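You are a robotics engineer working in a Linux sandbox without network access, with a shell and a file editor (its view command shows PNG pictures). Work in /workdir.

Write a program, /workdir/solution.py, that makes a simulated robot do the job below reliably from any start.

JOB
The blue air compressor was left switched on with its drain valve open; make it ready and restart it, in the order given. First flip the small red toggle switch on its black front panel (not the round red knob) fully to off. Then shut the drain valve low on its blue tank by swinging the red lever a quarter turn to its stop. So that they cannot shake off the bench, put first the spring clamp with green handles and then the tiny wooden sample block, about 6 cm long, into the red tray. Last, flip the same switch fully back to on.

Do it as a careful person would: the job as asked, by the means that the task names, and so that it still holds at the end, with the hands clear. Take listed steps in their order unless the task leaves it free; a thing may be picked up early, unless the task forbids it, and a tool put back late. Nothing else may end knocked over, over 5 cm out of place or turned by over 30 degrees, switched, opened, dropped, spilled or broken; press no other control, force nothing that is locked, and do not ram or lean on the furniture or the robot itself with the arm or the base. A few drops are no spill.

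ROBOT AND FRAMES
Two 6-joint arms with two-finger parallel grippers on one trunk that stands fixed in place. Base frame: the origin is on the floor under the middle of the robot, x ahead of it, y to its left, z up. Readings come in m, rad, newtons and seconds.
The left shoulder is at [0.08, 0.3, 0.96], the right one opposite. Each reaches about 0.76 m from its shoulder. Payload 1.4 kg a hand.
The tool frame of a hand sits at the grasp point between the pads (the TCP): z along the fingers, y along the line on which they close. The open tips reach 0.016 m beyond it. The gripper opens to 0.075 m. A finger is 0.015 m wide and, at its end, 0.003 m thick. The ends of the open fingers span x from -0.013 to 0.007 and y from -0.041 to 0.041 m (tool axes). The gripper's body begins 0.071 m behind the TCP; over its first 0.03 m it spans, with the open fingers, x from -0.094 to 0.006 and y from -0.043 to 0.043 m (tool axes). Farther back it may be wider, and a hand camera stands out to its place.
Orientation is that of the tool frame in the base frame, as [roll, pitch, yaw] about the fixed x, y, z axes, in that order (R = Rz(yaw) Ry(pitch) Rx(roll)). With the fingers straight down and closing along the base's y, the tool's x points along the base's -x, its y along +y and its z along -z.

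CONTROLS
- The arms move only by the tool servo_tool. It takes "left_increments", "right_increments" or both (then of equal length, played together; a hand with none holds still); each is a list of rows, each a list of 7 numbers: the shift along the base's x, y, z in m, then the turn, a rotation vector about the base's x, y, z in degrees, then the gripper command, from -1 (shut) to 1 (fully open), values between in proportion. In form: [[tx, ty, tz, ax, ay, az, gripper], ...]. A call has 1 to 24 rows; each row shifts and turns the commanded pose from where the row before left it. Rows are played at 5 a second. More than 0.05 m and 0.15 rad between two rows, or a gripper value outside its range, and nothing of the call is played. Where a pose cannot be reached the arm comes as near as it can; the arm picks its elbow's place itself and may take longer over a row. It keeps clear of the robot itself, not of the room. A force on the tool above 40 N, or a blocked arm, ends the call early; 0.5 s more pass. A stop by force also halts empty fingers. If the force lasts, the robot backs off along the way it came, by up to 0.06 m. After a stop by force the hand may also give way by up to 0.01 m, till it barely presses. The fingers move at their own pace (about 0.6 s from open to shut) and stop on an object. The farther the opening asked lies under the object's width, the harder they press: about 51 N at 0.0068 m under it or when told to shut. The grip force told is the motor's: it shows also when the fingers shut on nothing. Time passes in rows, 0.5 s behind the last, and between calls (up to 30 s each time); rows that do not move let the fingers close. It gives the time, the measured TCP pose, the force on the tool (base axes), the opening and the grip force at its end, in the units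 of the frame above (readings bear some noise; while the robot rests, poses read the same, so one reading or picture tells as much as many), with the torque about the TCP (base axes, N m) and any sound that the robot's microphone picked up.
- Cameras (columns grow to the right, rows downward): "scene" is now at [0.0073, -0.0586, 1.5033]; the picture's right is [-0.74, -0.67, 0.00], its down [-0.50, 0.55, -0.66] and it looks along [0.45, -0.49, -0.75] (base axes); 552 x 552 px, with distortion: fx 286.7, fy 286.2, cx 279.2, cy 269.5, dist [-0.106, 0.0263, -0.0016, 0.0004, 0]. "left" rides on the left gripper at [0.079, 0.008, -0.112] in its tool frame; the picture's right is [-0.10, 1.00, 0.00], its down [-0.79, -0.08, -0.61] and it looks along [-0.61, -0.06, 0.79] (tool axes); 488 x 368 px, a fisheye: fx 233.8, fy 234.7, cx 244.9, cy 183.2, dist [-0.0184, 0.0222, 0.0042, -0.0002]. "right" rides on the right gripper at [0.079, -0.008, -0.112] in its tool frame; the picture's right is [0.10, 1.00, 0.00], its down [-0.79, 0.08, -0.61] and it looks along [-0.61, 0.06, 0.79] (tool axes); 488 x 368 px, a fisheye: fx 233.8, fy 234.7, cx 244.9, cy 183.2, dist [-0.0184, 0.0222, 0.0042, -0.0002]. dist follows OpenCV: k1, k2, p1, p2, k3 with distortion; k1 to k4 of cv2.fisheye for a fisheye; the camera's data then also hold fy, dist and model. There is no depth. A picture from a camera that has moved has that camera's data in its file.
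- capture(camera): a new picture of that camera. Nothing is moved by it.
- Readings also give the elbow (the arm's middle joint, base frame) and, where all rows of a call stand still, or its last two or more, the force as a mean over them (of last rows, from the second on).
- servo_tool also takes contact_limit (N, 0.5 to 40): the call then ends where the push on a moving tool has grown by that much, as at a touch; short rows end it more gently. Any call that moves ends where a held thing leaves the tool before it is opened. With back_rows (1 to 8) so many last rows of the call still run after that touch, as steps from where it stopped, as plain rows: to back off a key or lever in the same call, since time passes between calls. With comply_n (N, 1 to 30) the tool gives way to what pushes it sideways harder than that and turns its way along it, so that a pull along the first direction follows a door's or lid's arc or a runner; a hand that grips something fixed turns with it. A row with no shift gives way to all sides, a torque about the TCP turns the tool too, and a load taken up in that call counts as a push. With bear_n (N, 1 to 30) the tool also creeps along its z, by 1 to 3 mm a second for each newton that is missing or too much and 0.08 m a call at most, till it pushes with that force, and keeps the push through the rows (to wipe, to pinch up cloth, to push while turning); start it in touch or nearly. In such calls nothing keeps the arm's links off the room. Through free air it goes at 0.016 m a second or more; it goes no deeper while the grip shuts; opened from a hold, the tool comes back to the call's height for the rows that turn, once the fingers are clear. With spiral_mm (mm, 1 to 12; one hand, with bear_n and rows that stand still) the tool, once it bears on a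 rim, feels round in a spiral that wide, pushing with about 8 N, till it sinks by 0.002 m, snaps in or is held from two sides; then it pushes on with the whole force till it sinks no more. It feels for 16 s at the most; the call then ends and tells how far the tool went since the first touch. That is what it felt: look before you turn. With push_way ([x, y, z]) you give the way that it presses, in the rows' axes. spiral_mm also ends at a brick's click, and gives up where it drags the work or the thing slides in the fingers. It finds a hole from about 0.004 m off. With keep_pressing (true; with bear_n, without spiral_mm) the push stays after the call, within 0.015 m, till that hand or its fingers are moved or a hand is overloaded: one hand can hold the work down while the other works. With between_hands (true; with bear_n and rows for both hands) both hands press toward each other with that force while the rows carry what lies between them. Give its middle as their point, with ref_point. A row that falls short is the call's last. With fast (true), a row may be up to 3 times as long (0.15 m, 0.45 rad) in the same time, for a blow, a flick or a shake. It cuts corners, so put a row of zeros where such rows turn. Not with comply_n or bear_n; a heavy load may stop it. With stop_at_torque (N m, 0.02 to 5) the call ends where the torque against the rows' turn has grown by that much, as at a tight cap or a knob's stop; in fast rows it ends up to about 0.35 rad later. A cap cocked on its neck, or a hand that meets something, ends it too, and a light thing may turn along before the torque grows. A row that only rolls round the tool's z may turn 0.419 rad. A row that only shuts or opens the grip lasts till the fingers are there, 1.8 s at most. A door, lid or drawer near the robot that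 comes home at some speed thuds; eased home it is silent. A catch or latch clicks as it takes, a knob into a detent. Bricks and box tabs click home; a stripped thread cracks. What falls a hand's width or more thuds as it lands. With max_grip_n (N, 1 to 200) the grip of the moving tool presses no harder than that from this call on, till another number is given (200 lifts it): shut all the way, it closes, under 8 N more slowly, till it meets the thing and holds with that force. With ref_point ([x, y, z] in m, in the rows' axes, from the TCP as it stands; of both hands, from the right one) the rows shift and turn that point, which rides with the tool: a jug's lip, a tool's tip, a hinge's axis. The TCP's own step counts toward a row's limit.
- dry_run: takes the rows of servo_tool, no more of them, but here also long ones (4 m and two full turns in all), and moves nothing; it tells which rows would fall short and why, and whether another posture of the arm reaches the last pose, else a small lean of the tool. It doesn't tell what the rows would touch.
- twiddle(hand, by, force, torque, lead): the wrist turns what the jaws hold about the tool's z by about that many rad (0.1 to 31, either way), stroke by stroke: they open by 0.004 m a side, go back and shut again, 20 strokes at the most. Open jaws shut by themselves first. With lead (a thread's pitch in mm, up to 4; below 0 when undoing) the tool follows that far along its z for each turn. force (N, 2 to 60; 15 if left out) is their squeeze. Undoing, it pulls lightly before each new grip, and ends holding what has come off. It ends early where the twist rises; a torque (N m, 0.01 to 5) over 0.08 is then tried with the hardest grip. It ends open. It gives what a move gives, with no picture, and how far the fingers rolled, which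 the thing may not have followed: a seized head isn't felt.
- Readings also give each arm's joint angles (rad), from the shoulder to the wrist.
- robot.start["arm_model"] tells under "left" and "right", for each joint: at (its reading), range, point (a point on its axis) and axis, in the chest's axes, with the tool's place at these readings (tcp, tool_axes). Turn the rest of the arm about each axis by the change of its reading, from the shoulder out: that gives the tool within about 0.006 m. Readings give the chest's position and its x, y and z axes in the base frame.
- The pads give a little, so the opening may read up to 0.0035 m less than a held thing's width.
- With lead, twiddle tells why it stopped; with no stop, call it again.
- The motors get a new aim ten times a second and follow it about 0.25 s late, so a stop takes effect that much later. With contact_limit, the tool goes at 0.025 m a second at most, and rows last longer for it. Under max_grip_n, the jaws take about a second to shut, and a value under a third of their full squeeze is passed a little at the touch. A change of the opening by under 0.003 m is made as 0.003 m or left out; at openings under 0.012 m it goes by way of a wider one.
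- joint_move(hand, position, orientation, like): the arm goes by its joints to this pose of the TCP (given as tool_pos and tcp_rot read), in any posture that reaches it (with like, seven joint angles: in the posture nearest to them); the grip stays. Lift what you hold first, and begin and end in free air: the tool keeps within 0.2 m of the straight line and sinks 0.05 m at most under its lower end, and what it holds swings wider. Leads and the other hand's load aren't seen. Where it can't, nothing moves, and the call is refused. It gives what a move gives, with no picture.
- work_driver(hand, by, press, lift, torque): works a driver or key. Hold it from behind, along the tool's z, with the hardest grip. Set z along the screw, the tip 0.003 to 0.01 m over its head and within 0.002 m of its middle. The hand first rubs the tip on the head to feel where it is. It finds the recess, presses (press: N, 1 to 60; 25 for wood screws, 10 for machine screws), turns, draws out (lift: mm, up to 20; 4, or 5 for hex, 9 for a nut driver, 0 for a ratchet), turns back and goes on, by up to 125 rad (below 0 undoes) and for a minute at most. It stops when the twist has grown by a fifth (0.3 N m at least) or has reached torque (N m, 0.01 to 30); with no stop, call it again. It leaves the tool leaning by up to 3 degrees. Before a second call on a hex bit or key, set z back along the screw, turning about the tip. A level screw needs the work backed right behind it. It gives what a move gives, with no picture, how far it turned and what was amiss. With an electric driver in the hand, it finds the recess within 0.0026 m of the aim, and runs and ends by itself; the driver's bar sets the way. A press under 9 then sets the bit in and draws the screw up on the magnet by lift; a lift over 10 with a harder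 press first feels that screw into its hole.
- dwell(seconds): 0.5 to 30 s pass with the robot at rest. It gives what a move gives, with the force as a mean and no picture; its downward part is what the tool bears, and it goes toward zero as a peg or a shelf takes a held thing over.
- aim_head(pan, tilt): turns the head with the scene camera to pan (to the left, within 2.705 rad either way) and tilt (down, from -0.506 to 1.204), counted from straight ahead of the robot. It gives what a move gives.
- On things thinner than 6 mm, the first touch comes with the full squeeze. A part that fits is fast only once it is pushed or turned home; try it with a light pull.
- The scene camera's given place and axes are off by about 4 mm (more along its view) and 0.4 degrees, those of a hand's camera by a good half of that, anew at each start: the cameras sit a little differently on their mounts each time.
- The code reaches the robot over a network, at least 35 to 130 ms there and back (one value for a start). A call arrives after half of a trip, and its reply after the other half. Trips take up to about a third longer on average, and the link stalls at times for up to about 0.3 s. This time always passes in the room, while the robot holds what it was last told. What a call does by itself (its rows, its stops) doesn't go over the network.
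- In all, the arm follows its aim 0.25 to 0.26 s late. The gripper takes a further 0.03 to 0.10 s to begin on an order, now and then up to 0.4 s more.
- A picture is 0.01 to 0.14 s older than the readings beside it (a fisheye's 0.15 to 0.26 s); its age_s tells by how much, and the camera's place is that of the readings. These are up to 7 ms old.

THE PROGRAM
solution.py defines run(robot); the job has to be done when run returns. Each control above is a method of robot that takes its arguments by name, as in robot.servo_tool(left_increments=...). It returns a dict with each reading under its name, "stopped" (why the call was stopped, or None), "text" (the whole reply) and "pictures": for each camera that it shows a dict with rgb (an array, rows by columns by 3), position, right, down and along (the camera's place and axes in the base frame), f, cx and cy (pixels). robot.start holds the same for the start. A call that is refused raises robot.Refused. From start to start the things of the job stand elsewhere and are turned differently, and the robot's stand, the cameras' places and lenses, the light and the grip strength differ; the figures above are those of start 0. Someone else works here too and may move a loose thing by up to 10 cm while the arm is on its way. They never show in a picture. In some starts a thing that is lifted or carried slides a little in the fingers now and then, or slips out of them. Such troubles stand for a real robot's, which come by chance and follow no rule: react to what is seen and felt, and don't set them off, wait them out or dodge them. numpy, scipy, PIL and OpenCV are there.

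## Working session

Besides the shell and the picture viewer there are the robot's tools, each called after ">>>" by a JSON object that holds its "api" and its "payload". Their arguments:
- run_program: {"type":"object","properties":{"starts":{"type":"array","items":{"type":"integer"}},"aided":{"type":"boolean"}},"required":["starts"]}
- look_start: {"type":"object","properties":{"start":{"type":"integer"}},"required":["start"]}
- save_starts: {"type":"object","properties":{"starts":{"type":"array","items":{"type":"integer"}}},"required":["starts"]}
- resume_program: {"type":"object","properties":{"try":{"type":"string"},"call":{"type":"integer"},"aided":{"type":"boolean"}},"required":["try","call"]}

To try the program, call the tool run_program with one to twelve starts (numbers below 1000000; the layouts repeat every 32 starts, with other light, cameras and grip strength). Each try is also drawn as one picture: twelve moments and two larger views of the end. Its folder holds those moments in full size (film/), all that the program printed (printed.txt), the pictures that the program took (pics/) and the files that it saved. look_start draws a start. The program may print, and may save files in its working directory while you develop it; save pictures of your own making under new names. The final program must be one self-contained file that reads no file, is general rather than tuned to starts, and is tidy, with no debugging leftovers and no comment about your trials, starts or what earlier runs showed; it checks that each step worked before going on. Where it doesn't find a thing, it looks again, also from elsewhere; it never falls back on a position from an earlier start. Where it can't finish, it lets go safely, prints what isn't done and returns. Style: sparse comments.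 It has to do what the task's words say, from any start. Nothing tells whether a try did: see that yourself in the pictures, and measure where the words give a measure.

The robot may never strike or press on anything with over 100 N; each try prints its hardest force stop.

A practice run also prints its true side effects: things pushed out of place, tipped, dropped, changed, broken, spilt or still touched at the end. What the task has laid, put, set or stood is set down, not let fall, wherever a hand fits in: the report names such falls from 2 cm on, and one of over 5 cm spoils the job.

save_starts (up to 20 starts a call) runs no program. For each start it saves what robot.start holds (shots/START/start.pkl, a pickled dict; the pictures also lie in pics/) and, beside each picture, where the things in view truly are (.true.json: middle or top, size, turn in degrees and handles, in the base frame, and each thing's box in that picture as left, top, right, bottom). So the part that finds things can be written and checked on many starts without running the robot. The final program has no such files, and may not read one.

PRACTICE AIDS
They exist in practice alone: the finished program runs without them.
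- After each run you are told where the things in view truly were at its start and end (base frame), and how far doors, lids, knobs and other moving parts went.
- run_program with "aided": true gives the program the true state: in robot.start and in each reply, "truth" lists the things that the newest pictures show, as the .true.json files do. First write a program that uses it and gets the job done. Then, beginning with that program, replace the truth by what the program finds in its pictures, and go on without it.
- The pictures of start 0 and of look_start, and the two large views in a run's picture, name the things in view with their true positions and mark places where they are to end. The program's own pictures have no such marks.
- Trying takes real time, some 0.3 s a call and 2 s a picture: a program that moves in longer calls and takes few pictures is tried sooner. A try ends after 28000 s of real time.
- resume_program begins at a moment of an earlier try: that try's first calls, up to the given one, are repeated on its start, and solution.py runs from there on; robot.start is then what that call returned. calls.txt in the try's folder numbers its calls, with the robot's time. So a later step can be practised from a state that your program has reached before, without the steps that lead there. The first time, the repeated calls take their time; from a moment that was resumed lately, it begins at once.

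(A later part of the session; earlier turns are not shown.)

```bash
cd /workdir && cat dev/parts/80_carry*
```

```text
# Carrying: arm, hold and resting place are chosen together by what they cost in clearance and reach.

RELEASE = 0.014


class Hold(NamedTuple):
    """A hand's pose in the frame of the thing that it takes."""
    p: np.ndarray
    R: np.ndarray
    opening: float

    def at(self, pose, floor=0.0):
        turn = rot(2, pose[..., 2])
        return apply(turn, self.p) + pose * [1, 1, 0] + (BENCH + floor) * UP, turn @ self.R


class Way(NamedTuple):
    """A way to hold a thing, the fingers leaning about the line on which they close."""
    arm: Arm
    thing: Thing
    place: float
    heading: float
    width: float
    lean: float

    def hold(self, margin=RELEASE, tilt=0.0):
        opening, top = min(self.width + margin, 0.074), self.thing.shape[0][1][:, 2].max()
        R = rot(2, self.heading) @ rot(1, self.lean) @ rot(0, tilt) @ np.diag([-1.0, 1.0, -1.0])
        p = [self.place, 0, 0] - R @ [-0.002, 0, 0.008]
        p[2] = max(top - 0.03, 0.003) - (box((-0.01, 0.007), (-opening / 2, opening / 2), TIP[2:]) @ R[2]).min()
        return Hold(p, R, opening)

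    def strain(self, world, hold, poses, floor=0.0):
        """How awkward it is to come down on the thing at these poses."""
        q, spare = self.arm.solve(*hold.at(poses, floor))
        cost, fine = np.full(len(q), np.inf), spare > 0.04
        if fine.any():
            column = self.arm.raised(q[fine, None], np.array([0, 0.025, 0.06, HOVER]))
            fingers, rest, height = np.min(self.arm.gaps(column, hold.opening, world.poses, [self.thing.name]), -1)
            cost[fine] = np.where((fingers > 0.001) & (rest > 0.005) & (height > 0.012), 0, np.inf)
            cost[fine] += 3 * short(fingers, 0.015) + 3 * short(rest, 0.028) + short(height, 0.04) + short(spare[fine], 0.25)
        return cost

    def joints(self, world, hold, pose, height=0.0):
        return self.arm.raised(self.arm.solve(*hold.at(pose, world.floor(pose)))[0], height)

    def holding(self):
        return abs(self.arm.width + 0.002 - self.width) < 0.008

    def pick(self, world):
        """The cost and the hold for taking the thing where it lies."""
        pose, options = world.poses[self.thing.name], []
        for margin, tilt in itertools.product((0.028, 0.016), (0.0, -10 * DEG, 10 * DEG)):
            hold = self.hold(margin, tilt)
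            away = np.abs(self.joints(world, hold, pose, HOVER) - self.arm.q).max()
            cost = 2 * abs(tilt) + self.lean ** 2 + 2 * short(hold.opening - self.width, 0.028) + 0.25 * min(away, 0.8)
            options.append((cost + self.strain(world, hold, pose[None], world.floor(pose))[0], hold))
        return min(options, key=lambda option: option[0])

    def landings(self, world, poses, costs):
        """The most promising of these resting places, no two nearly the same, with their full costs."""
        hold = self.hold()
        p, R = hold.at(poses)
        spare = self.arm.solve(p, R)[1]
        fine = np.flatnonzero((spare > 0.04) & np.isfinite(costs))
        gap = distance(carried(np.vstack(hand_points(hold.opening))[::3], p[fine], R[fine]), world.poses,
                       [self.thing.name, 'compressor']).min(1)
        guess = (costs + short(spare, 0.25))[fine] + 4 * short(gap, 0.02)
        order = fine[distinct(poses[fine], np.where(gap > 0, guess, np.inf), 60)]
        return poses[order], costs[order] + self.strain(world, hold, poses[order])


def distinct(poses, costs, count):
    """Indices of the cheapest poses, of those that are nearly the same only one."""
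    order = np.argsort(costs)[:np.isfinite(costs).sum()]
    first = np.unique(np.round(poses[order] / [0.02, 0.02, 0.6]), axis=0, return_index=True)[1]
    return order[np.sort(first)[:count]]


def ways(world, thing):
    return [Way(arm, thing, place, heading + flip, width, lean * DEG) for arm, (place, heading, width), flip, lean
            in itertools.product(world.arms, thing.grips, (0, np.pi), range(-48, 49, 8))]


def footprints(world, thing, places, step):
    """Poses of a thing at these places, how far each is from other things, and which of its points are in the tray."""
    tray = world.poses['tray']
    poses = np.array([(*place, tray[2] + yaw) for place in places for yaw in np.arange(0, 2 * np.pi, step)])
    corners = np.unique(np.vstack([np.vstack([c, (c + c.mean(0)) / 2]) for _, c in thing.shape]) * [1, 1, 0], axis=0)
    points = carried(corners + (BENCH + 0.01) * UP, poses * [1, 1, 0], rot(2, poses[:, 2]))
    return poses, distance(points, world.poses, [thing.name]).min(1), world.in_tray(points)


def tightness(gap):
    return 8 * short(gap, 0.022) + 10 * short(gap, 0.012)


def tray_places(world, thing):
    tray = world.poses['tray']
    poses, gap, within = footprints(world, thing, grid(0.1, 0.0075) @ rot(2, tray[2])[:2, :2].T + tray[:2], 15 * DEG)
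    keep = within.all(1) & (gap > 0.003)
    poses, costs = poses[keep], tightness(gap[keep])
    if thing is CLAMP:  # it has to leave room for the block
        following = world.forms.get('block', FORMS['block'][0])
        free, wanted, worth = tray_places(world, following), [], []
        for way in ways(world, following):
            places, prices = way.landings(world, *free)
            wanted.append(places * [1, 1, 0] + np.outer(places[:, 2] % np.pi, UP))
            worth.append(prices + (min(way.pick(world)[0], 2.5) if 'block' in world.poses else 0))
        wanted, worth = np.vstack(wanted), np.concatenate(worth)
        best = distinct(wanted, worth, 400)
        points = carried(lattice(following.shape[0][1] * [1, 1, 0.5]) + BENCH * UP, wanted[best] * [1, 1, 0], rot(2, wanted[best, 2]))
        costs += [np.min(worth[best] + tightness(distance(points, {'clamp': pose}).min(1)), initial=15) for pose in poses]
    return poses, costs


def plan_carry(world, name, may_relay):
    """The way to hold a thing, and a place on the bench if it first has to be put nearer."""
    thing = world.forms[name]
    free, options = tray_places(world, thing), ways(world, thing)
    taking = np.array([way.pick(world)[0] for way in options])
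    laying = np.array([way.landings(world, *free)[1].min(initial=np.inf) for way in options])
    if laying.min() == np.inf and name == 'block' and 'clamp' in world.poses:
        return plan_carry(world, 'clamp', False)  # to make room
    k = (taking + laying).argmin()
    best = taking[k] + laying[k], k, None
    if may_relay and best[0] > laying.min() + 3:
        poses, gap, within = footprints(world, thing, world.centre + grid(0.08, 0.026), 30 * DEG)
        keep = (gap > 0.025) & ~within.any(1)
        poses = poses[keep]
        onward = np.min([options[j].strain(world, options[j].hold(0.028), poses) + options[j].lean ** 2 + laying[j]
                         for j in laying.argsort()[:5]], 0) + short(gap[keep], 0.05) + 2
        for k in taking.argsort()[:8]:
            places, costs = options[k].landings(world, poses, onward)
            if taking[k] + costs.min(initial=np.inf) < best[0]:
                best = taking[k] + costs.min(), k, places[costs.argmin()]
    cost, k, relay = best
    if cost == np.inf:
        world.confirm(name)
        raise Trouble('the %s is out of reach' % name)
    trace('carry', name, options[k].arm.side, 'cost %.2f pick %.2f lay %.2f (best %.2f) lean %.0f width %.3f ' % (cost, taking[k], laying[k], laying.min(), options[k].lean / DEG, options[k].width), 'RELAY' * (relay is not None))  # dev
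    return options[k], relay


def differs(a, b):
    return np.hypot(*(a - b)[:2]) > 0.015 or abs(wrap(a[2] - b[2])) > 0.15


def take(world, way):
    """Comes down on a thing, looking at it from two heights, and lifts it. False if it has to be planned anew."""
    arm, name = way.arm, way.thing.name
    world.employ(arm)
    limit, near, misses = way.pick(world)[0] + 1.5, False, 0
    for _ in range(7):
        (cost, hold), before = way.pick(world), world.poses[name]
        if cost > limit or world.forms[name] is not way.thing:
            return False
        arm.set_grip(hold.opening)
        if near:
            arm.travel(way.joints(world, hold, before, 0.04), world.poses, within=0.004)
        else:
            arm.travel(arm.vantage(way.joints(world, hold, before), at_pose(way.thing.shape, before), world.poses), world.poses)
        seen = world.look_down(arm, world.looks_of(name), before)
        if not seen and not near:
            world.confirm(name)
            return False
        misses, same = misses + (not seen), not differs(before, world.poses[name])
        if near and same and (seen or misses > 1):
            break
        near = seen and same
    else:
        return False
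    pose = world.poses.pop(name)
    world.handled.add(name)
    arm.go(way.joints(world, hold, pose, 0.025), within=0.002)
    if descend(arm, way.joints(world, hold, pose), 0.012):
        arm.go(way.joints(world, hold, pose), step=0.012, within=0.002)
        arm.open_to(0.0, max_grip_n=200)
    trace('gripped', name, arm.width, np.round((arm.pose()[0] - hold.at(pose)[0]) * 1000), arm.force)  # dev
    if not way.holding():
        arm.open_to(hold.opening)
        arm.go(arm.raised(arm.q, HOVER))
        return False
    arm.load, arm.origin = [(corners - way.hold().p) @ way.hold().R for _, corners in way.thing.shape], arm.q
    arm.go(arm.raised(arm.q, HOVER), step=0.02)
    trace('lifted', name, arm.width)  # dev
    return way.holding()


def descend(arm, q, slack):
    """Lowers a hand gently. False if it comes to rest on something on the way."""
    return arm.go(q, step=0.015) and arm.pose()[0][2] < arm.chain.fk(q)[0][2] + slack


def berth(world, way, failed, like=None):
    """The best pose in the tray for the held thing: of equal ones that most like a former choice, and none that failed."""
    poses, costs = way.landings(world, *tray_places(world, way.thing))
    if costs.min(initial=np.inf) == np.inf:
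        raise Trouble('no room for the %s in the tray' % way.thing.name)

    def apart(pose):
        return np.linalg.norm((poses - pose)[:, :2], axis=1) + 0.1 * np.abs(wrap(poses[:, 2] - pose[2]))
    costs += sum(12 * short(apart(pose), 0.07) for pose in failed) + (0 if like is None else 3 * apart(like))
    trace('berth', np.round(poses[costs.argmin()] - world.poses['tray'], 3), '%.2f' % costs.min())  # dev
    return poses[costs.argmin()]


def approach(world, way, failed):
    """Brings the held thing over the tray, and settles on a pose there by a look from the hand."""
    arm, pose = way.arm, berth(world, way, failed)
    for _ in range(3):
        tray, before = world.poses['tray'], pose
        arm.travel(arm.vantage(way.joints(world, way.hold(), pose), at_pose(TRAY.shape, tray), world.poses), world.poses)
        seen = world.look_down(arm, [TRAY], tray)
        if not seen and not world.spot(world.overview(tray[:2]), [TRAY], 0.6):
            raise Trouble('the tray is not where it was')
        if way.thing.name == 'block' and 'clamp' in world.poses:
            world.look_down(arm, [CLAMP], world.poses['clamp'], 0.03)
        pose = berth(world, way, failed, pose)
        if seen and not differs(tray, world.poses['tray']) and abs(wrap(pose[2] - before[2])) < 0.6:
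            break
    return pose


def lay(world, way, relay):
    """Sets the held thing down in the tray or at the relay place, and looks where it has come to lie."""
    arm, hold, name, failed = way.arm, way.hold(), way.thing.name, []
    for slack in (0.016, 0.02, 0.025):
        pose = approach(world, way, failed) if relay is None else relay
        arm.travel(way.joints(world, hold, pose, 0.08), world.poses, within=0.003)
        if not way.holding():
            raise Trouble('the %s slipped' % name)
        above, down = (way.joints(world, hold, pose, height) for height in (0.025, -0.005))
        if descend(arm, above, slack) and arm.go(above, within=0.003) and descend(arm, down, slack + 0.005):
            break
        trace('NOT DOWN', np.round((arm.pose()[0] - hold.at(pose, world.floor(pose))[0]) * 1000), arm.force)  # dev
        arm.go(arm.raised(arm.q, 0.06), step=0.02)
        failed.append(pose)
    else:
        raise Trouble('the %s did not get down' % name)
    trace('down', arm.width, np.round((arm.pose()[0] - hold.at(pose, world.floor(pose))[0]) * 1000), arm.force)  # dev
    arm.open_to(hold.opening)
    arm.load, down = [], arm.q
    arm.go(arm.raised(down, 0.08), step=0.02)
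    arm.travel(arm.vantage(down, at_pose(way.thing.shape, pose), world.poses), world.poses)
    if not world.look_down(arm, world.looks_of(name), pose):
        world.look_over(name, pose)


def let_go(world):
    """Whatever still hangs in a hand is set down where it was taken."""
    for arm in world.arms:
        if arm.load and arm.width > 0.008:
            arm.travel(arm.raised(arm.origin, HOVER), world.poses)
            arm.go(arm.raised(arm.origin, 0.025), arm.origin, step=0.015, within=0.003)
            arm.open_to(min(arm.width + RELEASE, 0.075))
            arm.go(arm.raised(arm.q, HOVER))
        arm.load = []


def locate(world, name):
    """Finds a thing with the head camera, else with the hand cameras from all over the work place."""
    world.employ(None)
    world.poses.pop(name, None)
    for turn in (0.0, 0.35, -0.35):
        world.employ(None)
        view = world.overview(rot(2, turn)[:2, :2] @ world.centre)
        world.get_bearings(view)
        for other in FORMS.keys() - {name}:
            world.spot(view, world.looks_of(other), 0.8)
        if world.spot(view, world.looks_of(name), min(0.62 + 0.06 * len(world.refuted), 0.8), world.refuted):
            if not world.in_tray(world.poses[name]) or world.confirm(name):
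                return
    places = list(placed(box((-0.32, -0.16), (0.0, -0.19, 0.19), (0,)), world.poses['compressor']))
    places.insert(0 if name in world.handled else len(places), world.poses['tray'])
    if not any(world.look_over(name, np.r_[place[:2], 0.0]) for place in places):
        world.handled.add(name)
        raise Trouble('the %s was not found' % name)


def stowed(world, name):
    if name not in world.poses:
        locate(world, name)
    return world.in_tray(placed(np.vstack([c for _, c in world.forms[name].shape]), world.poses[name]), 0.01).all()


def put_in_tray(world, *names):
    """Sees to it that these things lie in the tray, one after the other."""
    world.refuted, relays = [], 0
    locate(world, names[-1])
    for _ in range(10):
        name = next((name for name in names if not stowed(world, name)), None)
        if name is None:
            return
        try:
            way, relay = plan_carry(world, name, relays < 2)
            if take(world, way):
                lay(world, way, relay)
                relays += relay is not None
        except Trouble as trouble:
            print('Trying again:', trouble)
        let_go(world)
    raise Trouble('the %s did not get into the tray' % names[-1])
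```

>>> {"api": "run_program", "payload": {"starts": [26,5,11,20,29,22,24,6], "aided": true}}

```text
start 26: the program ran to its end; ended at 267 s after 170 calls; force stops 0; side effects: none; picture: runs/016_start26/film.png
truly, at the start (base frame, m): compressor switch middle [0.731, 0.13, 1.064], turned to 24.0 degrees (shut -24.0, open 24.0); tank drain valve middle [0.737, 0.16, 0.951], turned to 90.0 degrees (shut 0.0, open 90.0); spring clamp middle [0.446, 0.373, 0.89], turned -5.0 degrees; reject tray middle [0.558, 0.005, 0.91], turned 90.0 degrees; oak sample middle [0.524, 0.211, 0.889], turned 58.0 degrees; spring clamp handle middle [0.451, 0.333, 0.89], turned to -0.0 degrees (shut 0.0, open 38.0); nailer trigger middle [0.494, -0.265, 0.906], slid to -0.0 (shut 0.0, open 0.006); brad nailer middle [0.537, -0.245, 0.906], turned 90.0 degrees; nailer safety nose middle [0.44, -0.142, 0.906], slid to -0.0 (shut 0.0, open 0.006); newel block middle [0.53, 0.45, 0.924], turned -10.0 degrees; nailer magazine middle [0.56, -0.151, 0.904], slid to 0.0 (shut 0.0, open 0.11); niche back middle [0.43, -0.6, 0.886], turned -93.0 degrees; nailer magazine catch middle [0.625, -0.136, 0.906], turned to -0.0 degrees (shut 0.0, open 14.0); pulls drawer middle [0.564, -0.073, 0.761], slid to 0.0 (shut 0.0, open 0.328); hinges drawer middle [0.564, 0.543, 0.761], slid to 0.0 (shut 0.0, open 0.328)
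truly, at the end (base frame, m): compressor switch middle [0.732, 0.129, 1.064], turned to 24.0 degrees (shut -24.0, open 24.0); tank drain valve middle [0.738, 0.14, 0.931], turned to -0.0 degrees (shut 0.0, open 90.0); spring clamp middle [0.604, -0.01, 0.894], turned -60.0 degrees; reject tray middle [0.558, 0.005, 0.91], turned 90.0 degrees; oak sample middle [0.535, 0.068, 0.893], turned 15.0 degrees; vise jaw middle [0.32, 0.75, 0.955], slid to 0.0493 (shut 0.0, open 0.1); vise screw middle [0.251, 0.718, 0.888], turned to 3547.5 degrees (shut 0.0, open 7200.0); niche back middle [0.43, -0.6, 0.886], turned -93.0 degrees; brad nailer middle [0.537, -0.245, 0.906], turned 90.0 degrees; nailer trigger middle [0.494, -0.265, 0.906], slid to -0.0 (shut 0.0, open 0.006); staple gun lever middle [0.631, -0.654, 1.004], turned to -0.0 degrees (shut 0.0, open 24.0); newel block middle [0.53, 0.45, 0.924], turned -10.0 degrees; staple gun middle [0.63, -0.658, 0.927], turned -100.0 degrees; nailer safety nose middle [0.44, -0.142, 0.906], slid to -0.0 (shut 0.0, open 0.006)
truly, parts that move: compressor switch turns from -24 (shut) to 24 (open) degrees: 24 at the start, -24 to 24 on the way, 24 at the end; tank drain valve turns from 0 (shut) to 90 (open) degrees: 90 at the start, -0 to 90 on the way, -0 at the end; spring clamp handle turns from 0 (shut) to 38 (open) degrees: -0 at the start, -0 to -0 on the way, -0 at the end; nailer trigger slides from 0 (shut) to 6 (open) mm: -0 at the start, -0 to -0 on the way, -0 at the end; nailer safety nose slides from 0 (shut) to 6 (open) mm: -0 at the start, -0 to -0 on the way, -0 at the end; nailer magazine slides from 0 (shut) to 110 (open) mm: 0 at the start, 0 to 0 on the way, 0 at the end; nailer magazine catch turns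 from 0 (shut) to 14 (open) degrees: -0 at the start, -0 to -0 on the way, -0 at the end; pulls drawer slides from 0 (shut) to 328 (open) mm: 0 at the start, 0 to 0 on the way, 0 at the end
Done: switch off
Done: drain valve shut
Done: clamp into the tray
Done: block into the tray
Done: switch on

start 5: the program ran to its end; ended at 321 s after 216 calls; force stops 0; side effects: none; picture: runs/016_start5/film.png
truly, at the start (base frame, m): compressor switch middle [0.731, 0.13, 1.064], turned to 24.0 degrees (shut -24.0, open 24.0); tank drain valve middle [0.737, 0.16, 0.951], turned to 90.0 degrees (shut 0.0, open 90.0); spring clamp middle [0.371, 0.266, 0.89], turned -64.0 degrees; reject tray middle [0.558, 0.005, 0.91], turned 90.0 degrees; oak sample middle [0.576, 0.171, 0.889], turned 133.0 degrees; spring clamp handle middle [0.339, 0.241, 0.89], turned to -0.0 degrees (shut 0.0, open 38.0); nailer trigger middle [0.494, -0.265, 0.906], slid to -0.0 (shut 0.0, open 0.006); brad nailer middle [0.537, -0.245, 0.906], turned 90.0 degrees; nailer safety nose middle [0.44, -0.142, 0.906], slid to -0.0 (shut 0.0, open 0.006); newel block middle [0.53, 0.45, 0.924], turned -10.0 degrees; nailer magazine middle [0.56, -0.151, 0.904], slid to 0.0 (shut 0.0, open 0.11); niche back middle [0.43, -0.6, 0.886], turned -93.0 degrees; hinges drawer middle [0.564, 0.543, 0.761], slid to 0.0 (shut 0.0, open 0.328); nailer magazine catch middle [0.625, -0.136, 0.906], turned to -0.0 degrees (shut 0.0, open 14.0); pulls drawer middle [0.564, -0.073, 0.761], slid to 0.0 (shut 0.0, open 0.328)
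truly, at the end (base frame, m): compressor switch middle [0.731, 0.13, 1.064], turned to 24.0 degrees (shut -24.0, open 24.0); tank drain valve middle [0.738, 0.14, 0.931], turned to -0.0 degrees (shut 0.0, open 90.0); spring clamp middle [0.515, 0.002, 0.894], turned 90.0 degrees; reject tray middle [0.555, 0.008, 0.91], turned 91.0 degrees; oak sample middle [0.589, 0.054, 0.893], turned -89.0 degrees; vise jaw middle [0.32, 0.75, 0.955], slid to 0.0493 (shut 0.0, open 0.1); vise screw middle [0.251, 0.718, 0.888], turned to 3547.5 degrees (shut 0.0, open 7200.0); niche back middle [0.43, -0.6, 0.886], turned -93.0 degrees; staple gun lever middle [0.631, -0.654, 1.004], turned to -0.0 degrees (shut 0.0, open 24.0); brad nailer middle [0.537, -0.245, 0.906], turned 90.0 degrees; nailer trigger middle [0.494, -0.265, 0.906], slid to -0.0 (shut 0.0, open 0.006); newel block middle [0.53, 0.45, 0.924], turned -10.0 degrees; staple gun middle [0.63, -0.658, 0.927], turned -100.0 degrees; nailer safety nose middle [0.44, -0.142, 0.906], slid to -0.0 (shut 0.0, open 0.006)
truly, parts that move: compressor switch turns from -24 (shut) to 24 (open) degrees: 24 at the start, -24 to 24 on the way, 24 at the end; tank drain valve turns from 0 (shut) to 90 (open) degrees: 90 at the start, -0 to 90 on the way, -0 at the end; spring clamp handle turns from 0 (shut) to 38 (open) degrees: -0 at the start, -0 to -0 on the way, -0 at the end; nailer trigger slides from 0 (shut) to 6 (open) mm: -0 at the start, -0 to -0 on the way, -0 at the end; nailer safety nose slides from 0 (shut) to 6 (open) mm: -0 at the start, -0 to -0 on the way, -0 at the end; nailer magazine slides from 0 (shut) to 110 (open) mm: 0 at the start, 0 to 0 on the way, 0 at the end; hinges drawer slides from 0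 (shut) to 328 (open) mm: 0 at the start, 0 to 0 on the way, 0 at the end; nailer magazine catch turns from 0 (shut) to 14 (open) degrees: -0 at the start, -0 to -0 on the way, -0 at the end
Done: switch off
Done: drain valve shut
Done: clamp into the tray
Done: block into the tray
Done: switch on

start 11: the program ran to its end; ended at 373 s after 227 calls; force stops 0; side effects: none; picture: runs/016_start11/film.png
truly, at the start (base frame, m): compressor switch middle [0.731, 0.13, 1.064], turned to 24.0 degrees (shut -24.0, open 24.0); tank drain valve middle [0.737, 0.16, 0.951], turned to 90.0 degrees (shut 0.0, open 90.0); spring clamp middle [0.395, 0.287, 0.89], turned 54.0 degrees; reject tray middle [0.558, 0.005, 0.91], turned 90.0 degrees; oak sample middle [0.4, 0.099, 0.889], turned 125.0 degrees; spring clamp handle middle [0.432, 0.271, 0.89], turned to -0.0 degrees (shut 0.0, open 38.0); nailer trigger middle [0.494, -0.265, 0.906], slid to -0.0 (shut 0.0, open 0.006); brad nailer middle [0.537, -0.245, 0.906], turned 90.0 degrees; nailer safety nose middle [0.44, -0.142, 0.906], slid to -0.0 (shut 0.0, open 0.006); newel block middle [0.53, 0.45, 0.924], turned -10.0 degrees; nailer magazine middle [0.56, -0.151, 0.904], slid to 0.0 (shut 0.0, open 0.11); niche back middle [0.43, -0.6, 0.886], turned -93.0 degrees; nailer magazine catch middle [0.625, -0.136, 0.906], turned to -0.0 degrees (shut 0.0, open 14.0); pulls drawer middle [0.564, -0.073, 0.761], slid to 0.0 (shut 0.0, open 0.328); hinges drawer middle [0.564, 0.543, 0.761], slid to 0.0 (shut 0.0, open 0.328)
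truly, at the end (base frame, m): compressor switch middle [0.731, 0.13, 1.064], turned to 24.0 degrees (shut -24.0, open 24.0); tank drain valve middle [0.738, 0.14, 0.931], turned to -0.0 degrees (shut 0.0, open 90.0); spring clamp middle [0.542, -0.013, 0.923], turned -5.0 degrees; reject tray middle [0.561, 0.003, 0.91], turned 90.0 degrees; oak sample middle [0.532, 0.062, 0.893], turned 164.0 degrees; vise jaw middle [0.32, 0.75, 0.955], slid to 0.0493 (shut 0.0, open 0.1); vise screw middle [0.251, 0.718, 0.888], turned to 3547.5 degrees (shut 0.0, open 7200.0); niche back middle [0.43, -0.6, 0.886], turned -93.0 degrees; brad nailer middle [0.537, -0.245, 0.906], turned 90.0 degrees; nailer trigger middle [0.494, -0.265, 0.906], slid to -0.0 (shut 0.0, open 0.006); staple gun lever middle [0.631, -0.654, 1.004], turned to -0.0 degrees (shut 0.0, open 24.0); newel block middle [0.53, 0.45, 0.924], turned -10.0 degrees; nailer safety nose middle [0.44, -0.142, 0.906], slid to -0.0 (shut 0.0, open 0.006); staple gun middle [0.63, -0.658, 0.927], turned -100.0 degrees
truly, parts that move: compressor switch turns from -24 (shut) to 24 (open) degrees: 24 at the start, -24 to 24 on the way, 24 at the end; tank drain valve turns from 0 (shut) to 90 (open) degrees: 90 at the start, -0 to 90 on the way, -0 at the end; spring clamp handle turns from 0 (shut) to 38 (open) degrees: -0 at the start, -0 to -0 on the way, -0 at the end; nailer trigger slides from 0 (shut) to 6 (open) mm: -0 at the start, -0 to -0 on the way, -0 at the end; nailer safety nose slides from 0 (shut) to 6 (open) mm: -0 at the start, -0 to -0 on the way, -0 at the end; nailer magazine slides from 0 (shut) to 110 (open) mm: 0 at the start, 0 to 0 on the way, 0 at the end; nailer magazine catch turns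 from 0 (shut) to 14 (open) degrees: -0 at the start, -0 to -0 on the way, -0 at the end; pulls drawer slides from 0 (shut) to 328 (open) mm: 0 at the start, 0 to 0 on the way, 0 at the end
Done: switch off
Done: drain valve shut
Done: clamp into the tray
Done: block into the tray
Done: switch on

start 20: the program ran to its end; ended at 325 s after 216 calls; force stops 1, the hardest at 40 N; side effects: none; picture: runs/016_start20/film.png
truly, at the start (base frame, m): compressor switch middle [0.731, 0.13, 1.064], turned to 24.0 degrees (shut -24.0, open 24.0); tank drain valve middle [0.737, 0.16, 0.951], turned to 90.0 degrees (shut 0.0, open 90.0); spring clamp middle [0.366, 0.176, 0.89], turned -102.0 degrees; reject tray middle [0.558, 0.005, 0.91], turned 90.0 degrees; oak sample middle [0.416, 0.046, 0.889], turned -142.0 degrees; nailer trigger middle [0.494, -0.265, 0.906], slid to -0.0 (shut 0.0, open 0.006); brad nailer middle [0.537, -0.245, 0.906], turned 90.0 degrees; spring clamp handle middle [0.326, 0.175, 0.89], turned to -0.0 degrees (shut 0.0, open 38.0); nailer safety nose middle [0.44, -0.142, 0.906], slid to -0.0 (shut 0.0, open 0.006); newel block middle [0.53, 0.45, 0.924], turned -10.0 degrees; nailer magazine middle [0.56, -0.151, 0.904], slid to 0.0 (shut 0.0, open 0.11); niche back middle [0.43, -0.6, 0.886], turned -93.0 degrees; hinges drawer middle [0.564, 0.543, 0.761], slid to 0.0 (shut 0.0, open 0.328); nailer magazine catch middle [0.625, -0.136, 0.906], turned to -0.0 degrees (shut 0.0, open 14.0); pulls drawer middle [0.564, -0.073, 0.761], slid to 0.0 (shut 0.0, open 0.328)
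truly, at the end (base frame, m): compressor switch middle [0.731, 0.13, 1.064], turned to 24.0 degrees (shut -24.0, open 24.0); tank drain valve middle [0.738, 0.14, 0.931], turned to -0.0 degrees (shut 0.0, open 90.0); spring clamp middle [0.521, 0.0, 0.894], turned 92.0 degrees; reject tray middle [0.558, 0.005, 0.91], turned 90.0 degrees; oak sample middle [0.596, 0.059, 0.893], turned -91.0 degrees; vise jaw middle [0.32, 0.75, 0.955], slid to 0.0493 (shut 0.0, open 0.1); vise screw middle [0.251, 0.718, 0.888], turned to 3547.5 degrees (shut 0.0, open 7200.0); brad nailer middle [0.537, -0.245, 0.906], turned 90.0 degrees; nailer trigger middle [0.494, -0.265, 0.906], slid to -0.0 (shut 0.0, open 0.006); niche back middle [0.43, -0.6, 0.886], turned -93.0 degrees; staple gun lever middle [0.631, -0.654, 1.004], turned to -0.0 degrees (shut 0.0, open 24.0); newel block middle [0.53, 0.45, 0.924], turned -10.0 degrees; nailer safety nose middle [0.44, -0.142, 0.906], slid to -0.0 (shut 0.0, open 0.006); nailer magazine middle [0.56, -0.151, 0.904], slid to 0.0 (shut 0.0, open 0.11); staple gun middle [0.63, -0.658, 0.927], turned -100.0 degrees
truly, parts that move: compressor switch turns from -24 (shut) to 24 (open) degrees: 24 at the start, -24 to 24 on the way, 24 at the end; tank drain valve turns from 0 (shut) to 90 (open) degrees: 90 at the start, -0 to 90 on the way, -0 at the end; nailer trigger slides from 0 (shut) to 6 (open) mm: -0 at the start, -0 to -0 on the way, -0 at the end; spring clamp handle turns from 0 (shut) to 38 (open) degrees: -0 at the start, -0 to -0 on the way, -0 at the end; nailer safety nose slides from 0 (shut) to 6 (open) mm: -0 at the start, -0 to -0 on the way, -0 at the end; nailer magazine slides from 0 (shut) to 110 (open) mm: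 0 at the start, 0 to 0 on the way, 0 at the end; hinges drawer slides from 0 (shut) to 328 (open) mm: 0 at the start, 0 to 0 on the way, 0 at the end; nailer magazine catch turns from 0 (shut) to 14 (open) degrees: -0 at the start, -0 to -0 on the way, -0 at the end
Done: switch off
Done: drain valve shut
Done: clamp into the tray
Done: block into the tray
Done: switch on

start 29: the program ran to its end; ended at 455 s after 281 calls; force stops 0; side effects: none; picture: runs/016_start29/film.png
truly, at the start (base frame, m): compressor switch middle [0.731, 0.13, 1.064], turned to 24.0 degrees (shut -24.0, open 24.0); tank drain valve middle [0.737, 0.16, 0.951], turned to 90.0 degrees (shut 0.0, open 90.0); spring clamp middle [0.545, 0.279, 0.89], turned 81.0 degrees; reject tray middle [0.558, 0.005, 0.91], turned 90.0 degrees; oak sample middle [0.36, 0.147, 0.889], turned 70.0 degrees; nailer trigger middle [0.494, -0.265, 0.906], slid to -0.0 (shut 0.0, open 0.006); brad nailer middle [0.537, -0.245, 0.906], turned 90.0 degrees; nailer safety nose middle [0.44, -0.142, 0.906], slid to -0.0 (shut 0.0, open 0.006); newel block middle [0.53, 0.45, 0.924], turned -10.0 degrees; spring clamp handle middle [0.586, 0.281, 0.89], turned to -0.0 degrees (shut 0.0, open 38.0); nailer magazine middle [0.56, -0.151, 0.904], slid to 0.0 (shut 0.0, open 0.11); niche back middle [0.43, -0.6, 0.886], turned -93.0 degrees; nailer magazine catch middle [0.625, -0.136, 0.906], turned to -0.0 degrees (shut 0.0, open 14.0); pulls drawer middle [0.564, -0.073, 0.761], slid to 0.0 (shut 0.0, open 0.328); hinges drawer middle [0.564, 0.543, 0.761], slid to 0.0 (shut 0.0, open 0.328)
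truly, at the end (base frame, m): compressor switch middle [0.732, 0.129, 1.064], turned to 24.0 degrees (shut -24.0, open 24.0); tank drain valve middle [0.738, 0.14, 0.931], turned to -0.0 degrees (shut 0.0, open 90.0); spring clamp middle [0.518, -0.01, 0.894], turned 105.0 degrees; reject tray middle [0.558, 0.005, 0.91], turned 90.0 degrees; oak sample middle [0.588, 0.069, 0.893], turned 120.0 degrees; vise jaw middle [0.32, 0.75, 0.955], slid to 0.0493 (shut 0.0, open 0.1); vise screw middle [0.251, 0.718, 0.888], turned to 3547.5 degrees (shut 0.0, open 7200.0); niche back middle [0.43, -0.6, 0.886], turned -93.0 degrees; staple gun lever middle [0.631, -0.654, 1.004], turned to -0.0 degrees (shut 0.0, open 24.0); brad nailer middle [0.537, -0.245, 0.906], turned 90.0 degrees; nailer trigger middle [0.494, -0.265, 0.906], slid to -0.0 (shut 0.0, open 0.006); newel block middle [0.53, 0.45, 0.924], turned -10.0 degrees; staple gun middle [0.63, -0.658, 0.927], turned -100.0 degrees; nailer safety nose middle [0.44, -0.142, 0.906], slid to -0.0 (shut 0.0, open 0.006)
truly, parts that move: compressor switch turns from -24 (shut) to 24 (open) degrees: 24 at the start, -24 to 24 on the way, 24 at the end; tank drain valve turns from 0 (shut) to 90 (open) degrees: 90 at the start, -0 to 90 on the way, -0 at the end; nailer trigger slides from 0 (shut) to 6 (open) mm: -0 at the start, -0 to -0 on the way, -0 at the end; nailer safety nose slides from 0 (shut) to 6 (open) mm: -0 at the start, -0 to -0 on the way, -0 at the end; spring clamp handle turns from 0 (shut) to 38 (open) degrees: -0 at the start, -0 to -0 on the way, -0 at the end; nailer magazine slides from 0 (shut) to 110 (open) mm: 0 at the start, 0 to 0 on the way, 0 at the end; nailer magazine catch turns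 from 0 (shut) to 14 (open) degrees: -0 at the start, -0 to -0 on the way, -0 at the end; pulls drawer slides from 0 (shut) to 328 (open) mm: 0 at the start, 0 to 0 on the way, 0 at the end
Done: switch off
Done: drain valve shut
Done: clamp into the tray
Done: block into the tray
Done: switch on

start 22: the program ran to its end; ended at 343 s after 211 calls; force stops 0; side effects: none; picture: runs/016_start22/film.png
truly, at the start (base frame, m): compressor switch middle [0.731, 0.03, 1.064], turned to 24.0 degrees (shut -24.0, open 24.0); tank drain valve middle [0.737, 0.06, 0.951], turned to 90.0 degrees (shut 0.0, open 90.0); spring clamp middle [0.47, 0.172, 0.89], turned 70.0 degrees; reject tray middle [0.558, -0.095, 0.91], turned 90.0 degrees; oak sample middle [0.411, 0.042, 0.889], turned -19.0 degrees; nailer safety nose middle [0.44, -0.242, 0.906], slid to -0.0 (shut 0.0, open 0.006); brad nailer middle [0.537, -0.345, 0.906], turned 90.0 degrees; newel block middle [0.53, 0.35, 0.924], turned -10.0 degrees; spring clamp handle middle [0.51, 0.167, 0.89], turned to -0.0 degrees (shut 0.0, open 38.0); nailer magazine middle [0.56, -0.251, 0.904], slid to 0.0 (shut 0.0, open 0.11); pulls drawer middle [0.564, -0.173, 0.761], slid to 0.0 (shut 0.0, open 0.328); hinges drawer middle [0.564, 0.443, 0.761], slid to 0.0 (shut 0.0, open 0.328); nailer magazine catch middle [0.625, -0.236, 0.906], turned to -0.0 degrees (shut 0.0, open 14.0); niche back middle [0.43, -0.7, 0.886], turned -93.0 degrees
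truly, at the end (base frame, m): compressor switch middle [0.731, 0.03, 1.064], turned to 24.0 degrees (shut -24.0, open 24.0); tank drain valve middle [0.738, 0.04, 0.931], turned to -0.0 degrees (shut 0.0, open 90.0); spring clamp middle [0.571, -0.133, 0.894], turned -108.0 degrees; reject tray middle [0.558, -0.095, 0.91], turned 90.0 degrees; oak sample middle [0.568, -0.02, 0.893], turned -15.0 degrees; vise jaw middle [0.32, 0.65, 0.955], slid to 0.0493 (shut 0.0, open 0.1); vise screw middle [0.251, 0.618, 0.888], turned to 3547.5 degrees (shut 0.0, open 7200.0); nailer trigger middle [0.494, -0.365, 0.906], slid to -0.0 (shut 0.0, open 0.006); brad nailer middle [0.537, -0.345, 0.906], turned 90.0 degrees; nailer safety nose middle [0.44, -0.242, 0.906], slid to -0.0 (shut 0.0, open 0.006); newel block middle [0.53, 0.35, 0.924], turned -10.0 degrees; niche back middle [0.43, -0.7, 0.886], turned -93.0 degrees; nailer magazine middle [0.56, -0.251, 0.904], slid to 0.0 (shut 0.0, open 0.11); staple gun lever middle [0.631, -0.754, 1.004], turned to -0.0 degrees (shut 0.0, open 24.0); nailer magazine catch middle [0.625, -0.236, 0.906], turned to -0.0 degrees (shut 0.0, open 14.0)
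truly, parts that move: compressor switch turns from -24 (shut) to 24 (open) degrees: 24 at the start, -24 to 24 on the way, 24 at the end; tank drain valve turns from 0 (shut) to 90 (open) degrees: 90 at the start, -0 to 90 on the way, -0 at the end; nailer safety nose slides from 0 (shut) to 6 (open) mm: -0 at the start, -0 to -0 on the way, -0 at the end; spring clamp handle turns from 0 (shut) to 38 (open) degrees: -0 at the start, -0 to -0 on the way, -0 at the end; nailer magazine slides from 0 (shut) to 110 (open) mm: 0 at the start, 0 to 0 on the way, 0 at the end; pulls drawer slides from 0 (shut) to 328 (open) mm: 0 at the start, 0 to 0 on the way, 0 at the end; hinges drawer slides from 0 (shut) to 328 (open) mm: 0 at the start, 0 to 0 on the way, 0 at the end; nailer magazine catch turns from 0 (shut) to 14 (open) degrees: -0 at the start, -0 to -0 on the way, -0 at the end
Done: switch off
Done: drain valve shut
Done: clamp into the tray
Done: block into the tray
Done: switch on

start 24: the program ran to its end; ended at 486 s after 299 calls; force stops 0; side effects: none; picture: runs/016_start24/film.png
truly, at the start (base frame, m): compressor switch middle [0.731, -0.07, 1.064], turned to 24.0 degrees (shut -24.0, open 24.0); tank drain valve middle [0.737, -0.04, 0.951], turned to 90.0 degrees (shut 0.0, open 90.0); spring clamp middle [0.447, 0.057, 0.89], turned 43.0 degrees; reject tray middle [0.558, -0.195, 0.91], turned 90.0 degrees; oak sample middle [0.418, -0.096, 0.889], turned 26.0 degrees; vise screw middle [0.251, 0.518, 0.888], turned to 3547.5 degrees (shut 0.0, open 7200.0); newel block middle [0.53, 0.25, 0.924], turned -10.0 degrees; brad nailer middle [0.537, -0.445, 0.906], turned 90.0 degrees; vise jaw middle [0.32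, 0.55, 0.955], slid to 0.0493 (shut 0.0, open 0.1); nailer magazine middle [0.56, -0.351, 0.904], slid to 0.0 (shut 0.0, open 0.11); pulls drawer middle [0.564, -0.273, 0.761], slid to 0.0 (shut 0.0, open 0.328); hinges drawer middle [0.564, 0.343, 0.761], slid to 0.0 (shut 0.0, open 0.328); spring clamp handle middle [0.48, 0.034, 0.89], turned to -0.0 degrees (shut 0.0, open 38.0)
truly, at the end (base frame, m): compressor switch middle [0.731, -0.07, 1.064], turned to 24.0 degrees (shut -24.0, open 24.0); tank drain valve middle [0.738, -0.06, 0.931], turned to -0.0 degrees (shut 0.0, open 90.0); spring clamp middle [0.556, -0.192, 0.894], turned -108.0 degrees; reject tray middle [0.556, -0.193, 0.91], turned 90.0 degrees; oak sample middle [0.581, -0.249, 0.893], turned 59.0 degrees; vise jaw middle [0.32, 0.55, 0.955], slid to 0.0493 (shut 0.0, open 0.1); vise screw middle [0.251, 0.518, 0.888], turned to 3547.5 degrees (shut 0.0, open 7200.0); nailer trigger middle [0.494, -0.465, 0.906], slid to -0.0 (shut 0.0, open 0.006); brad nailer middle [0.537, -0.445, 0.906], turned 90.0 degrees; nailer safety nose middle [0.44, -0.342, 0.906], slid to -0.0 (shut 0.0, open 0.006); newel block middle [0.53, 0.25, 0.924], turned -10.0 degrees; nailer magazine middle [0.56, -0.351, 0.904], slid to 0.0 (shut 0.0, open 0.11); niche back middle [0.43, -0.8, 0.886], turned -93.0 degrees; nailer magazine catch middle [0.625, -0.336, 0.906], turned to -0.0 degrees (shut 0.0, open 14.0)
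truly, parts that move: compressor switch turns from -24 (shut) to 24 (open) degrees: 24 at the start, -24 to 24 on the way, 24 at the end; tank drain valve turns from 0 (shut) to 90 (open) degrees: 90 at the start, -0 to 90 on the way, -0 at the end; vise screw turns from 0 (shut) to 7200 (open) degrees: 3547.5 at the start, 3547.5 to 3547.5 on the way, 3547.5 at the end; vise jaw slides from 0 (shut) to 100 (open) mm: 49.3 at the start, 49.3 to 49.3 on the way, 49.3 at the end; nailer magazine slides from 0 (shut) to 110 (open) mm: 0 at the start, 0 to 0 on the way, 0 at the end; pulls drawer slides from 0 (shut) to 328 (open) mm: 0 at the start, 0 to 0 on the way, 0 at the end; hinges drawer slides from 0 (shut) to 328 (open) mm: 0 at the start, 0 to 0 on the way, 0 at the end; spring clamp handle turns from 0 (shut) to 38 (open) degrees: -0 at the start, -0 to -0 on the way, -0 at the end
Done: switch off
Done: drain valve shut
Done: clamp into the tray
Done: block into the tray
Done: switch on

start 6: the program ran to its end; ended at 267 s after 170 calls; force stops 0; side effects: none; picture: runs/016_start6/film.png
truly, at the start (base frame, m): compressor switch middle [0.681, 0.08, 1.064], turned to 24.0 degrees (shut -24.0, open 24.0); tank drain valve middle [0.687, 0.11, 0.951], turned to 90.0 degrees (shut 0.0, open 90.0); spring clamp middle [0.528, 0.253, 0.89], turned -39.0 degrees; reject tray middle [0.508, -0.045, 0.91], turned 90.0 degrees; oak sample middle [0.38, -0.048, 0.889], turned 57.0 degrees; newel block middle [0.48, 0.4, 0.924], turned -10.0 degrees; spring clamp handle middle [0.51, 0.217, 0.89], turned to -0.0 degrees (shut 0.0, open 38.0); niche back middle [0.38, -0.65, 0.886], turned -93.0 degrees; nailer trigger middle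 [0.444, -0.315, 0.906], slid to -0.0 (shut 0.0, open 0.006); brad nailer middle [0.487, -0.295, 0.906], turned 90.0 degrees; nailer safety nose middle [0.39, -0.192, 0.906], slid to -0.0 (shut 0.0, open 0.006); safety valve ring middle [0.675, 0.27, 1.058], slid to -0.0 (shut 0.0, open 0.008); hinges drawer middle [0.514, 0.493, 0.761], slid to 0.0 (shut 0.0, open 0.328); nailer magazine middle [0.51, -0.201, 0.904], slid to 0.0 (shut 0.0, open 0.11); air regulator knob middle [0.685, 0.17, 1.058], turned to 45.0 degrees (shut -90.0, open 90.0); vise screw middle [0.201, 0.668, 0.888], turned to 3547.5 degrees (shut 0.0, open 7200.0)
truly, at the end (base frame, m): compressor switch middle [0.681, 0.08, 1.064], turned to 24.0 degrees (shut -24.0, open 24.0); tank drain valve middle [0.688, 0.09, 0.931], turned to -0.0 degrees (shut 0.0, open 90.0); spring clamp middle [0.507, -0.025, 0.894], turned -90.0 degrees; reject tray middle [0.508, -0.045, 0.91], turned 90.0 degrees; oak sample middle [0.548, -0.092, 0.893], turned 86.0 degrees; vise jaw middle [0.27, 0.7, 0.955], slid to 0.0493 (shut 0.0, open 0.1); brad nailer middle [0.487, -0.295, 0.906], turned 90.0 degrees; nailer trigger middle [0.444, -0.315, 0.906], slid to -0.0 (shut 0.0, open 0.006); vise screw middle [0.201, 0.668, 0.888], turned to 3547.5 degrees (shut 0.0, open 7200.0); nailer safety nose middle [0.39, -0.192, 0.906], slid to -0.0 (shut 0.0, open 0.006); newel block middle [0.48, 0.4, 0.924], turned -10.0 degrees; niche back middle [0.38, -0.65, 0.886], turned -93.0 degrees; nailer magazine middle [0.51, -0.201, 0.904], slid to 0.0 (shut 0.0, open 0.11); staple gun lever middle [0.581, -0.704, 1.004], turned to -0.0 degrees (shut 0.0, open 24.0); nailer magazine catch middle [0.575, -0.186, 0.906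], turned to -0.0 degrees (shut 0.0, open 14.0); staple gun middle [0.58, -0.708, 0.927], turned -100.0 degrees
truly, parts that move: compressor switch turns from -24 (shut) to 24 (open) degrees: 24 at the start, -24 to 24 on the way, 24 at the end; tank drain valve turns from 0 (shut) to 90 (open) degrees: 90 at the start, -0 to 90 on the way, -0 at the end; spring clamp handle turns from 0 (shut) to 38 (open) degrees: -0 at the start, -0 to -0 on the way, -0 at the end; nailer trigger slides from 0 (shut) to 6 (open) mm: -0 at the start, -0 to -0 on the way, -0 at the end; nailer safety nose slides from 0 (shut) to 6 (open) mm: -0 at the start, -0 to -0 on the way, -0 at the end; safety valve ring slides from 0 (shut) to 8 (open) mm: -0 at the start, -0 to -0 on the way, -0 at the end; hinges drawer slides from 0 (shut) to 328 (open) mm: 0 at the start, 0 to 0 on the way, 0 at the end; nailer magazine slides from 0 (shut) to 110 (open) mm: 0 at the start, 0 to 0 on the way, 0 at the end
Done: switch off
Done: drain valve shut
Done: clamp into the tray
Done: block into the tray
Done: switch on
```

```bash
cd /workdir; cat dev/tr.sh; dev/tr.sh 016_start11 | cut -c1-220 | tail -70
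```

```text
#!/bin/bash
# tr.sh run [from to]: short trace
f=$(ls -d /workdir/runs/$1* | head -1)/trace.txt
if [ -n "$2" ]; then awk -F'[][ ]+' -v a=$2 -v b=$3 '$2>=a && $2<=b' $f | grep -v capture | cut -c1-175
else grep -v ' go \|capture\|travel\|twist' $f | sed 's/ \[ *-\?[0-9]*\.\( \+-\?[0-9]*\.\)\{5\}\] dp/ dp/' | cut -c1-150; fi
[ 43  71.4] panel left dp [ 3. -0. 24.] angles [-24.8  90.1] true -24.0 90.0 [1.  1.  0.9 0.8 0.8 0.8 0.6] [1. 1.]
[ 49  78.8] pinched 0.0529 force [0.9 0.1 2.8]
[ 63  93.2] panel left dp [ 3. -3. 24.] angles [-23.3  47.7] true -24.0 48.1 [1.  1.  1.  0.9 1.  0.6 0.8] [1. 1.]
[ 63  93.2] stroke valve left from 48: cost 3.12 ypr [ -10.   12. -100.] sw 0 lead 40 turn 29 open 0.071 gaps [ 3. 14. 23.]
[ 66  96.9] panel left dp [ 4. -0. 24.] angles [-24.8  47.9] true -24.0 48.1 [1.  1.  0.9 1.  0.9 0.7 0.7] [1. 1.]
[ 69  99.3] panel left dp [ 5. -0. 24.] angles [-25.3  47.5] true -24.0 48.1 [1.  1.  1.  0.6 0.8 0.8 0.7] [1. 1.]
[ 73 104.9] pinched 0.0148 force [-4.1  0.8  1. ]
[ 83 114.9] panel left dp [ 4. -2. 25.] angles [-24.8   1.8] true -24.0 -0.0 [1.  1.  1.  1.  0.9 0.9 0.7] [1.  0.9]
[ 88 125.6] spot tray [1. 0. 0. 0.] off -3 0 -0
[ 88 125.6] spot timber [0.67 0.   0.   0.  ] off -6 -3 4
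[ 88 125.6] spot block [1. 1. 0. 0.] off -3 -0 -0
[ 88 125.6] spot clamp [0.91 0.   0.   0.  ] off -5 -3 0
[ 88 125.6] carry clamp left cost 6.24 pick 1.24 lay 5.00 (best 4.44) lean -48 width 0.041  
[ 91 144.1] look clamp left 1.05 marks 5 dp [ -5. -10.  15.] change [11.  6. -1.] off 6 3 -1
[ 91 144.1] spot timber [0.9  0.89 0.85 0.  ] off 0 1 -2
[ 94 149.9] look clamp left 0.66 marks 5 dp [-11. -14.  20.] change [ 6. 10.  4.] off 12 12 3
[100 157.4] BLOCKED
[102 159.8] gripped clamp 0.0429 [ 2.  1. 10.] [-0.8 -0.5 -0.5]
[103 161.8] lifted clamp 0.0429
[103 161.8] berth [ 0.03  -0.045  3.665] 5.00
[106 170.9] look tray NOT SEEN 0.61
[109 174.0] spot tray [0.84 0.   0.   0.  ] off -2 0 0
[109 174.0] berth [ 0.03  -0.045  3.665] 4.91
[112 179.8] look tray NOT SEEN 0.57
[115 182.9] spot tray [0.83 0.82 0.   0.  ] off -2 0 0
[115 182.9] berth [ 0.03  -0.045  3.665] 4.90
[118 189.5] look tray NOT SEEN 0.57
[121 192.3] spot tray [0.84 0.   0.   0.  ] off -2 0 0
[121 192.3] berth [ 0.03  -0.045  3.665] 4.90
[127 204.9] BLOCKED
[128 206.2] NOT DOWN [ 8. -7. 26.] [ 8.5 -3.2  1.1]
[129 207.8] berth [-0.     0.015  3.142] 7.87
[132 214.4] look tray NOT SEEN 0.43
[135 217.4] spot tray [1. 0. 0. 0.] off -2 0 -0
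[135 217.4] berth [-0.022  0.015  3.142] 6.73
[138 223.6] look tray left 0.66 marks 0 dp [-29. -16.  31.] change [-16. -42.   9.] off -18 -41 8
[138 223.6] berth [0.013 0.017 3.142] 5.53
[141 229.2] look tray NOT SEEN 0.53
[144 231.9] spot tray [1. 0. 0. 0.] off -2 0 -0
[144 231.9] berth [-0.022  0.015  3.142] 9.55
[149 242.9] BLOCKED
[150 243.9] NOT DOWN [ 8. -6. 44.] [10.  -2.7  2.6]
[151 245.5] berth [ 0.015 -0.038  4.712] 13.62
[154 253.8] look tray left 1.11 marks 5 dp [-11. -10.  11.] change [ 0. -1. -1.] off -2 -0 -1
[154 253.8] berth [ 0.014 -0.045  4.712] 13.64
[160 265.7] down 0.0429 [ 6. -5.  6.] [-10.1   8.    1.5]
[165 272.0] look clamp NOT SEEN 0.15
[165 272.0] lookout left 0.57 [-0.81  0.77  0.63  0.88 -0.17  1.78]
[168 279.3] look clamp left 0.68 marks 6 dp [ -9. -11.  11.] change [-12.   2.  -1.] off 10 -4 3
[173 292.2] spot tray [1. 0. 0. 0.] off -3 0 -0
[173 292.2] spot clamp [0. 0. 0. 0.] 
[173 292.2] spot block [1.   1.   0.56 0.  ] off -3 -1 0
[173 292.2] carry block left cost 0.41 pick 0.38 lay 0.03 (best 0.01) lean -24 width 0.029  
[176 306.8] look block left 1.13 marks 5 dp [-5. -7. 16.] change [ 4. -5.  0.] off 1 -5 0
[183 313.9] look block left 1.14 marks 6 dp [-7. -7. 10.] change [-3.  3. -0.] off -2 -2 0
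[188 320.0] gripped block 0.0292 [ 0. -1.  0.] [-1.5  1.1  1.4]
[189 322.1] lifted block 0.0292
[189 322.1] berth [-0.03   0.053  1.571] 0.03
[192 326.6] look tray left 1.08 marks 5 dp [ -6. -11.  10.] change [ 3. -1.  0.] off 0 -1 -0
[194 328.0] look clamp NOT SEEN 0.23
[194 328.0] berth [-0.022  0.053  1.309] 0.17
[199 336.2] down 0.0292 [ 0. -0.  3.] [-12.8   4.7   1. ]
[204 341.3] look block left 1.15 marks 6 dp [-5. -9. 11.] change [-5.  5. -0.] off 2 -2 0
[204 341.3] stroke switch left from -24: cost 1.02 ypr [  0.  -2. -90.] sw 0 lead 22 turn 17 open 0.037 gaps [  2.  62. 113.]
[207 348.5] panel left dp [-19.  -4.  26.] angles [-21.    1.1] true -24.0 -0.0 [1.  1.  1.  1.  0.  0.3 0.8] [1. 1.]
[210 350.9] panel left dp [-15.  -4.  25.] angles [-20.1   0.8] true -24.0 -0.0 [1.  1.  1.  1.  0.  0.3 0.7] [1. 1.]
[214 355.7] pinched 0.0067 force [-7.7  1.3  0.5]
[219 360.5]    ! servo_tool {'heard': 'click'} None
[221 362.7] pressed [  0. -32. -28. -77.  -0. -15.] [ 2.6 -0.7  0.3]
[226 367.3] panel left dp [-12.  -2.  24.] angles [23.5  0.7] true 24.0 -0.0 [1.  1.  0.9 1.  0.  0.2 0.7] [1. 1.]
```

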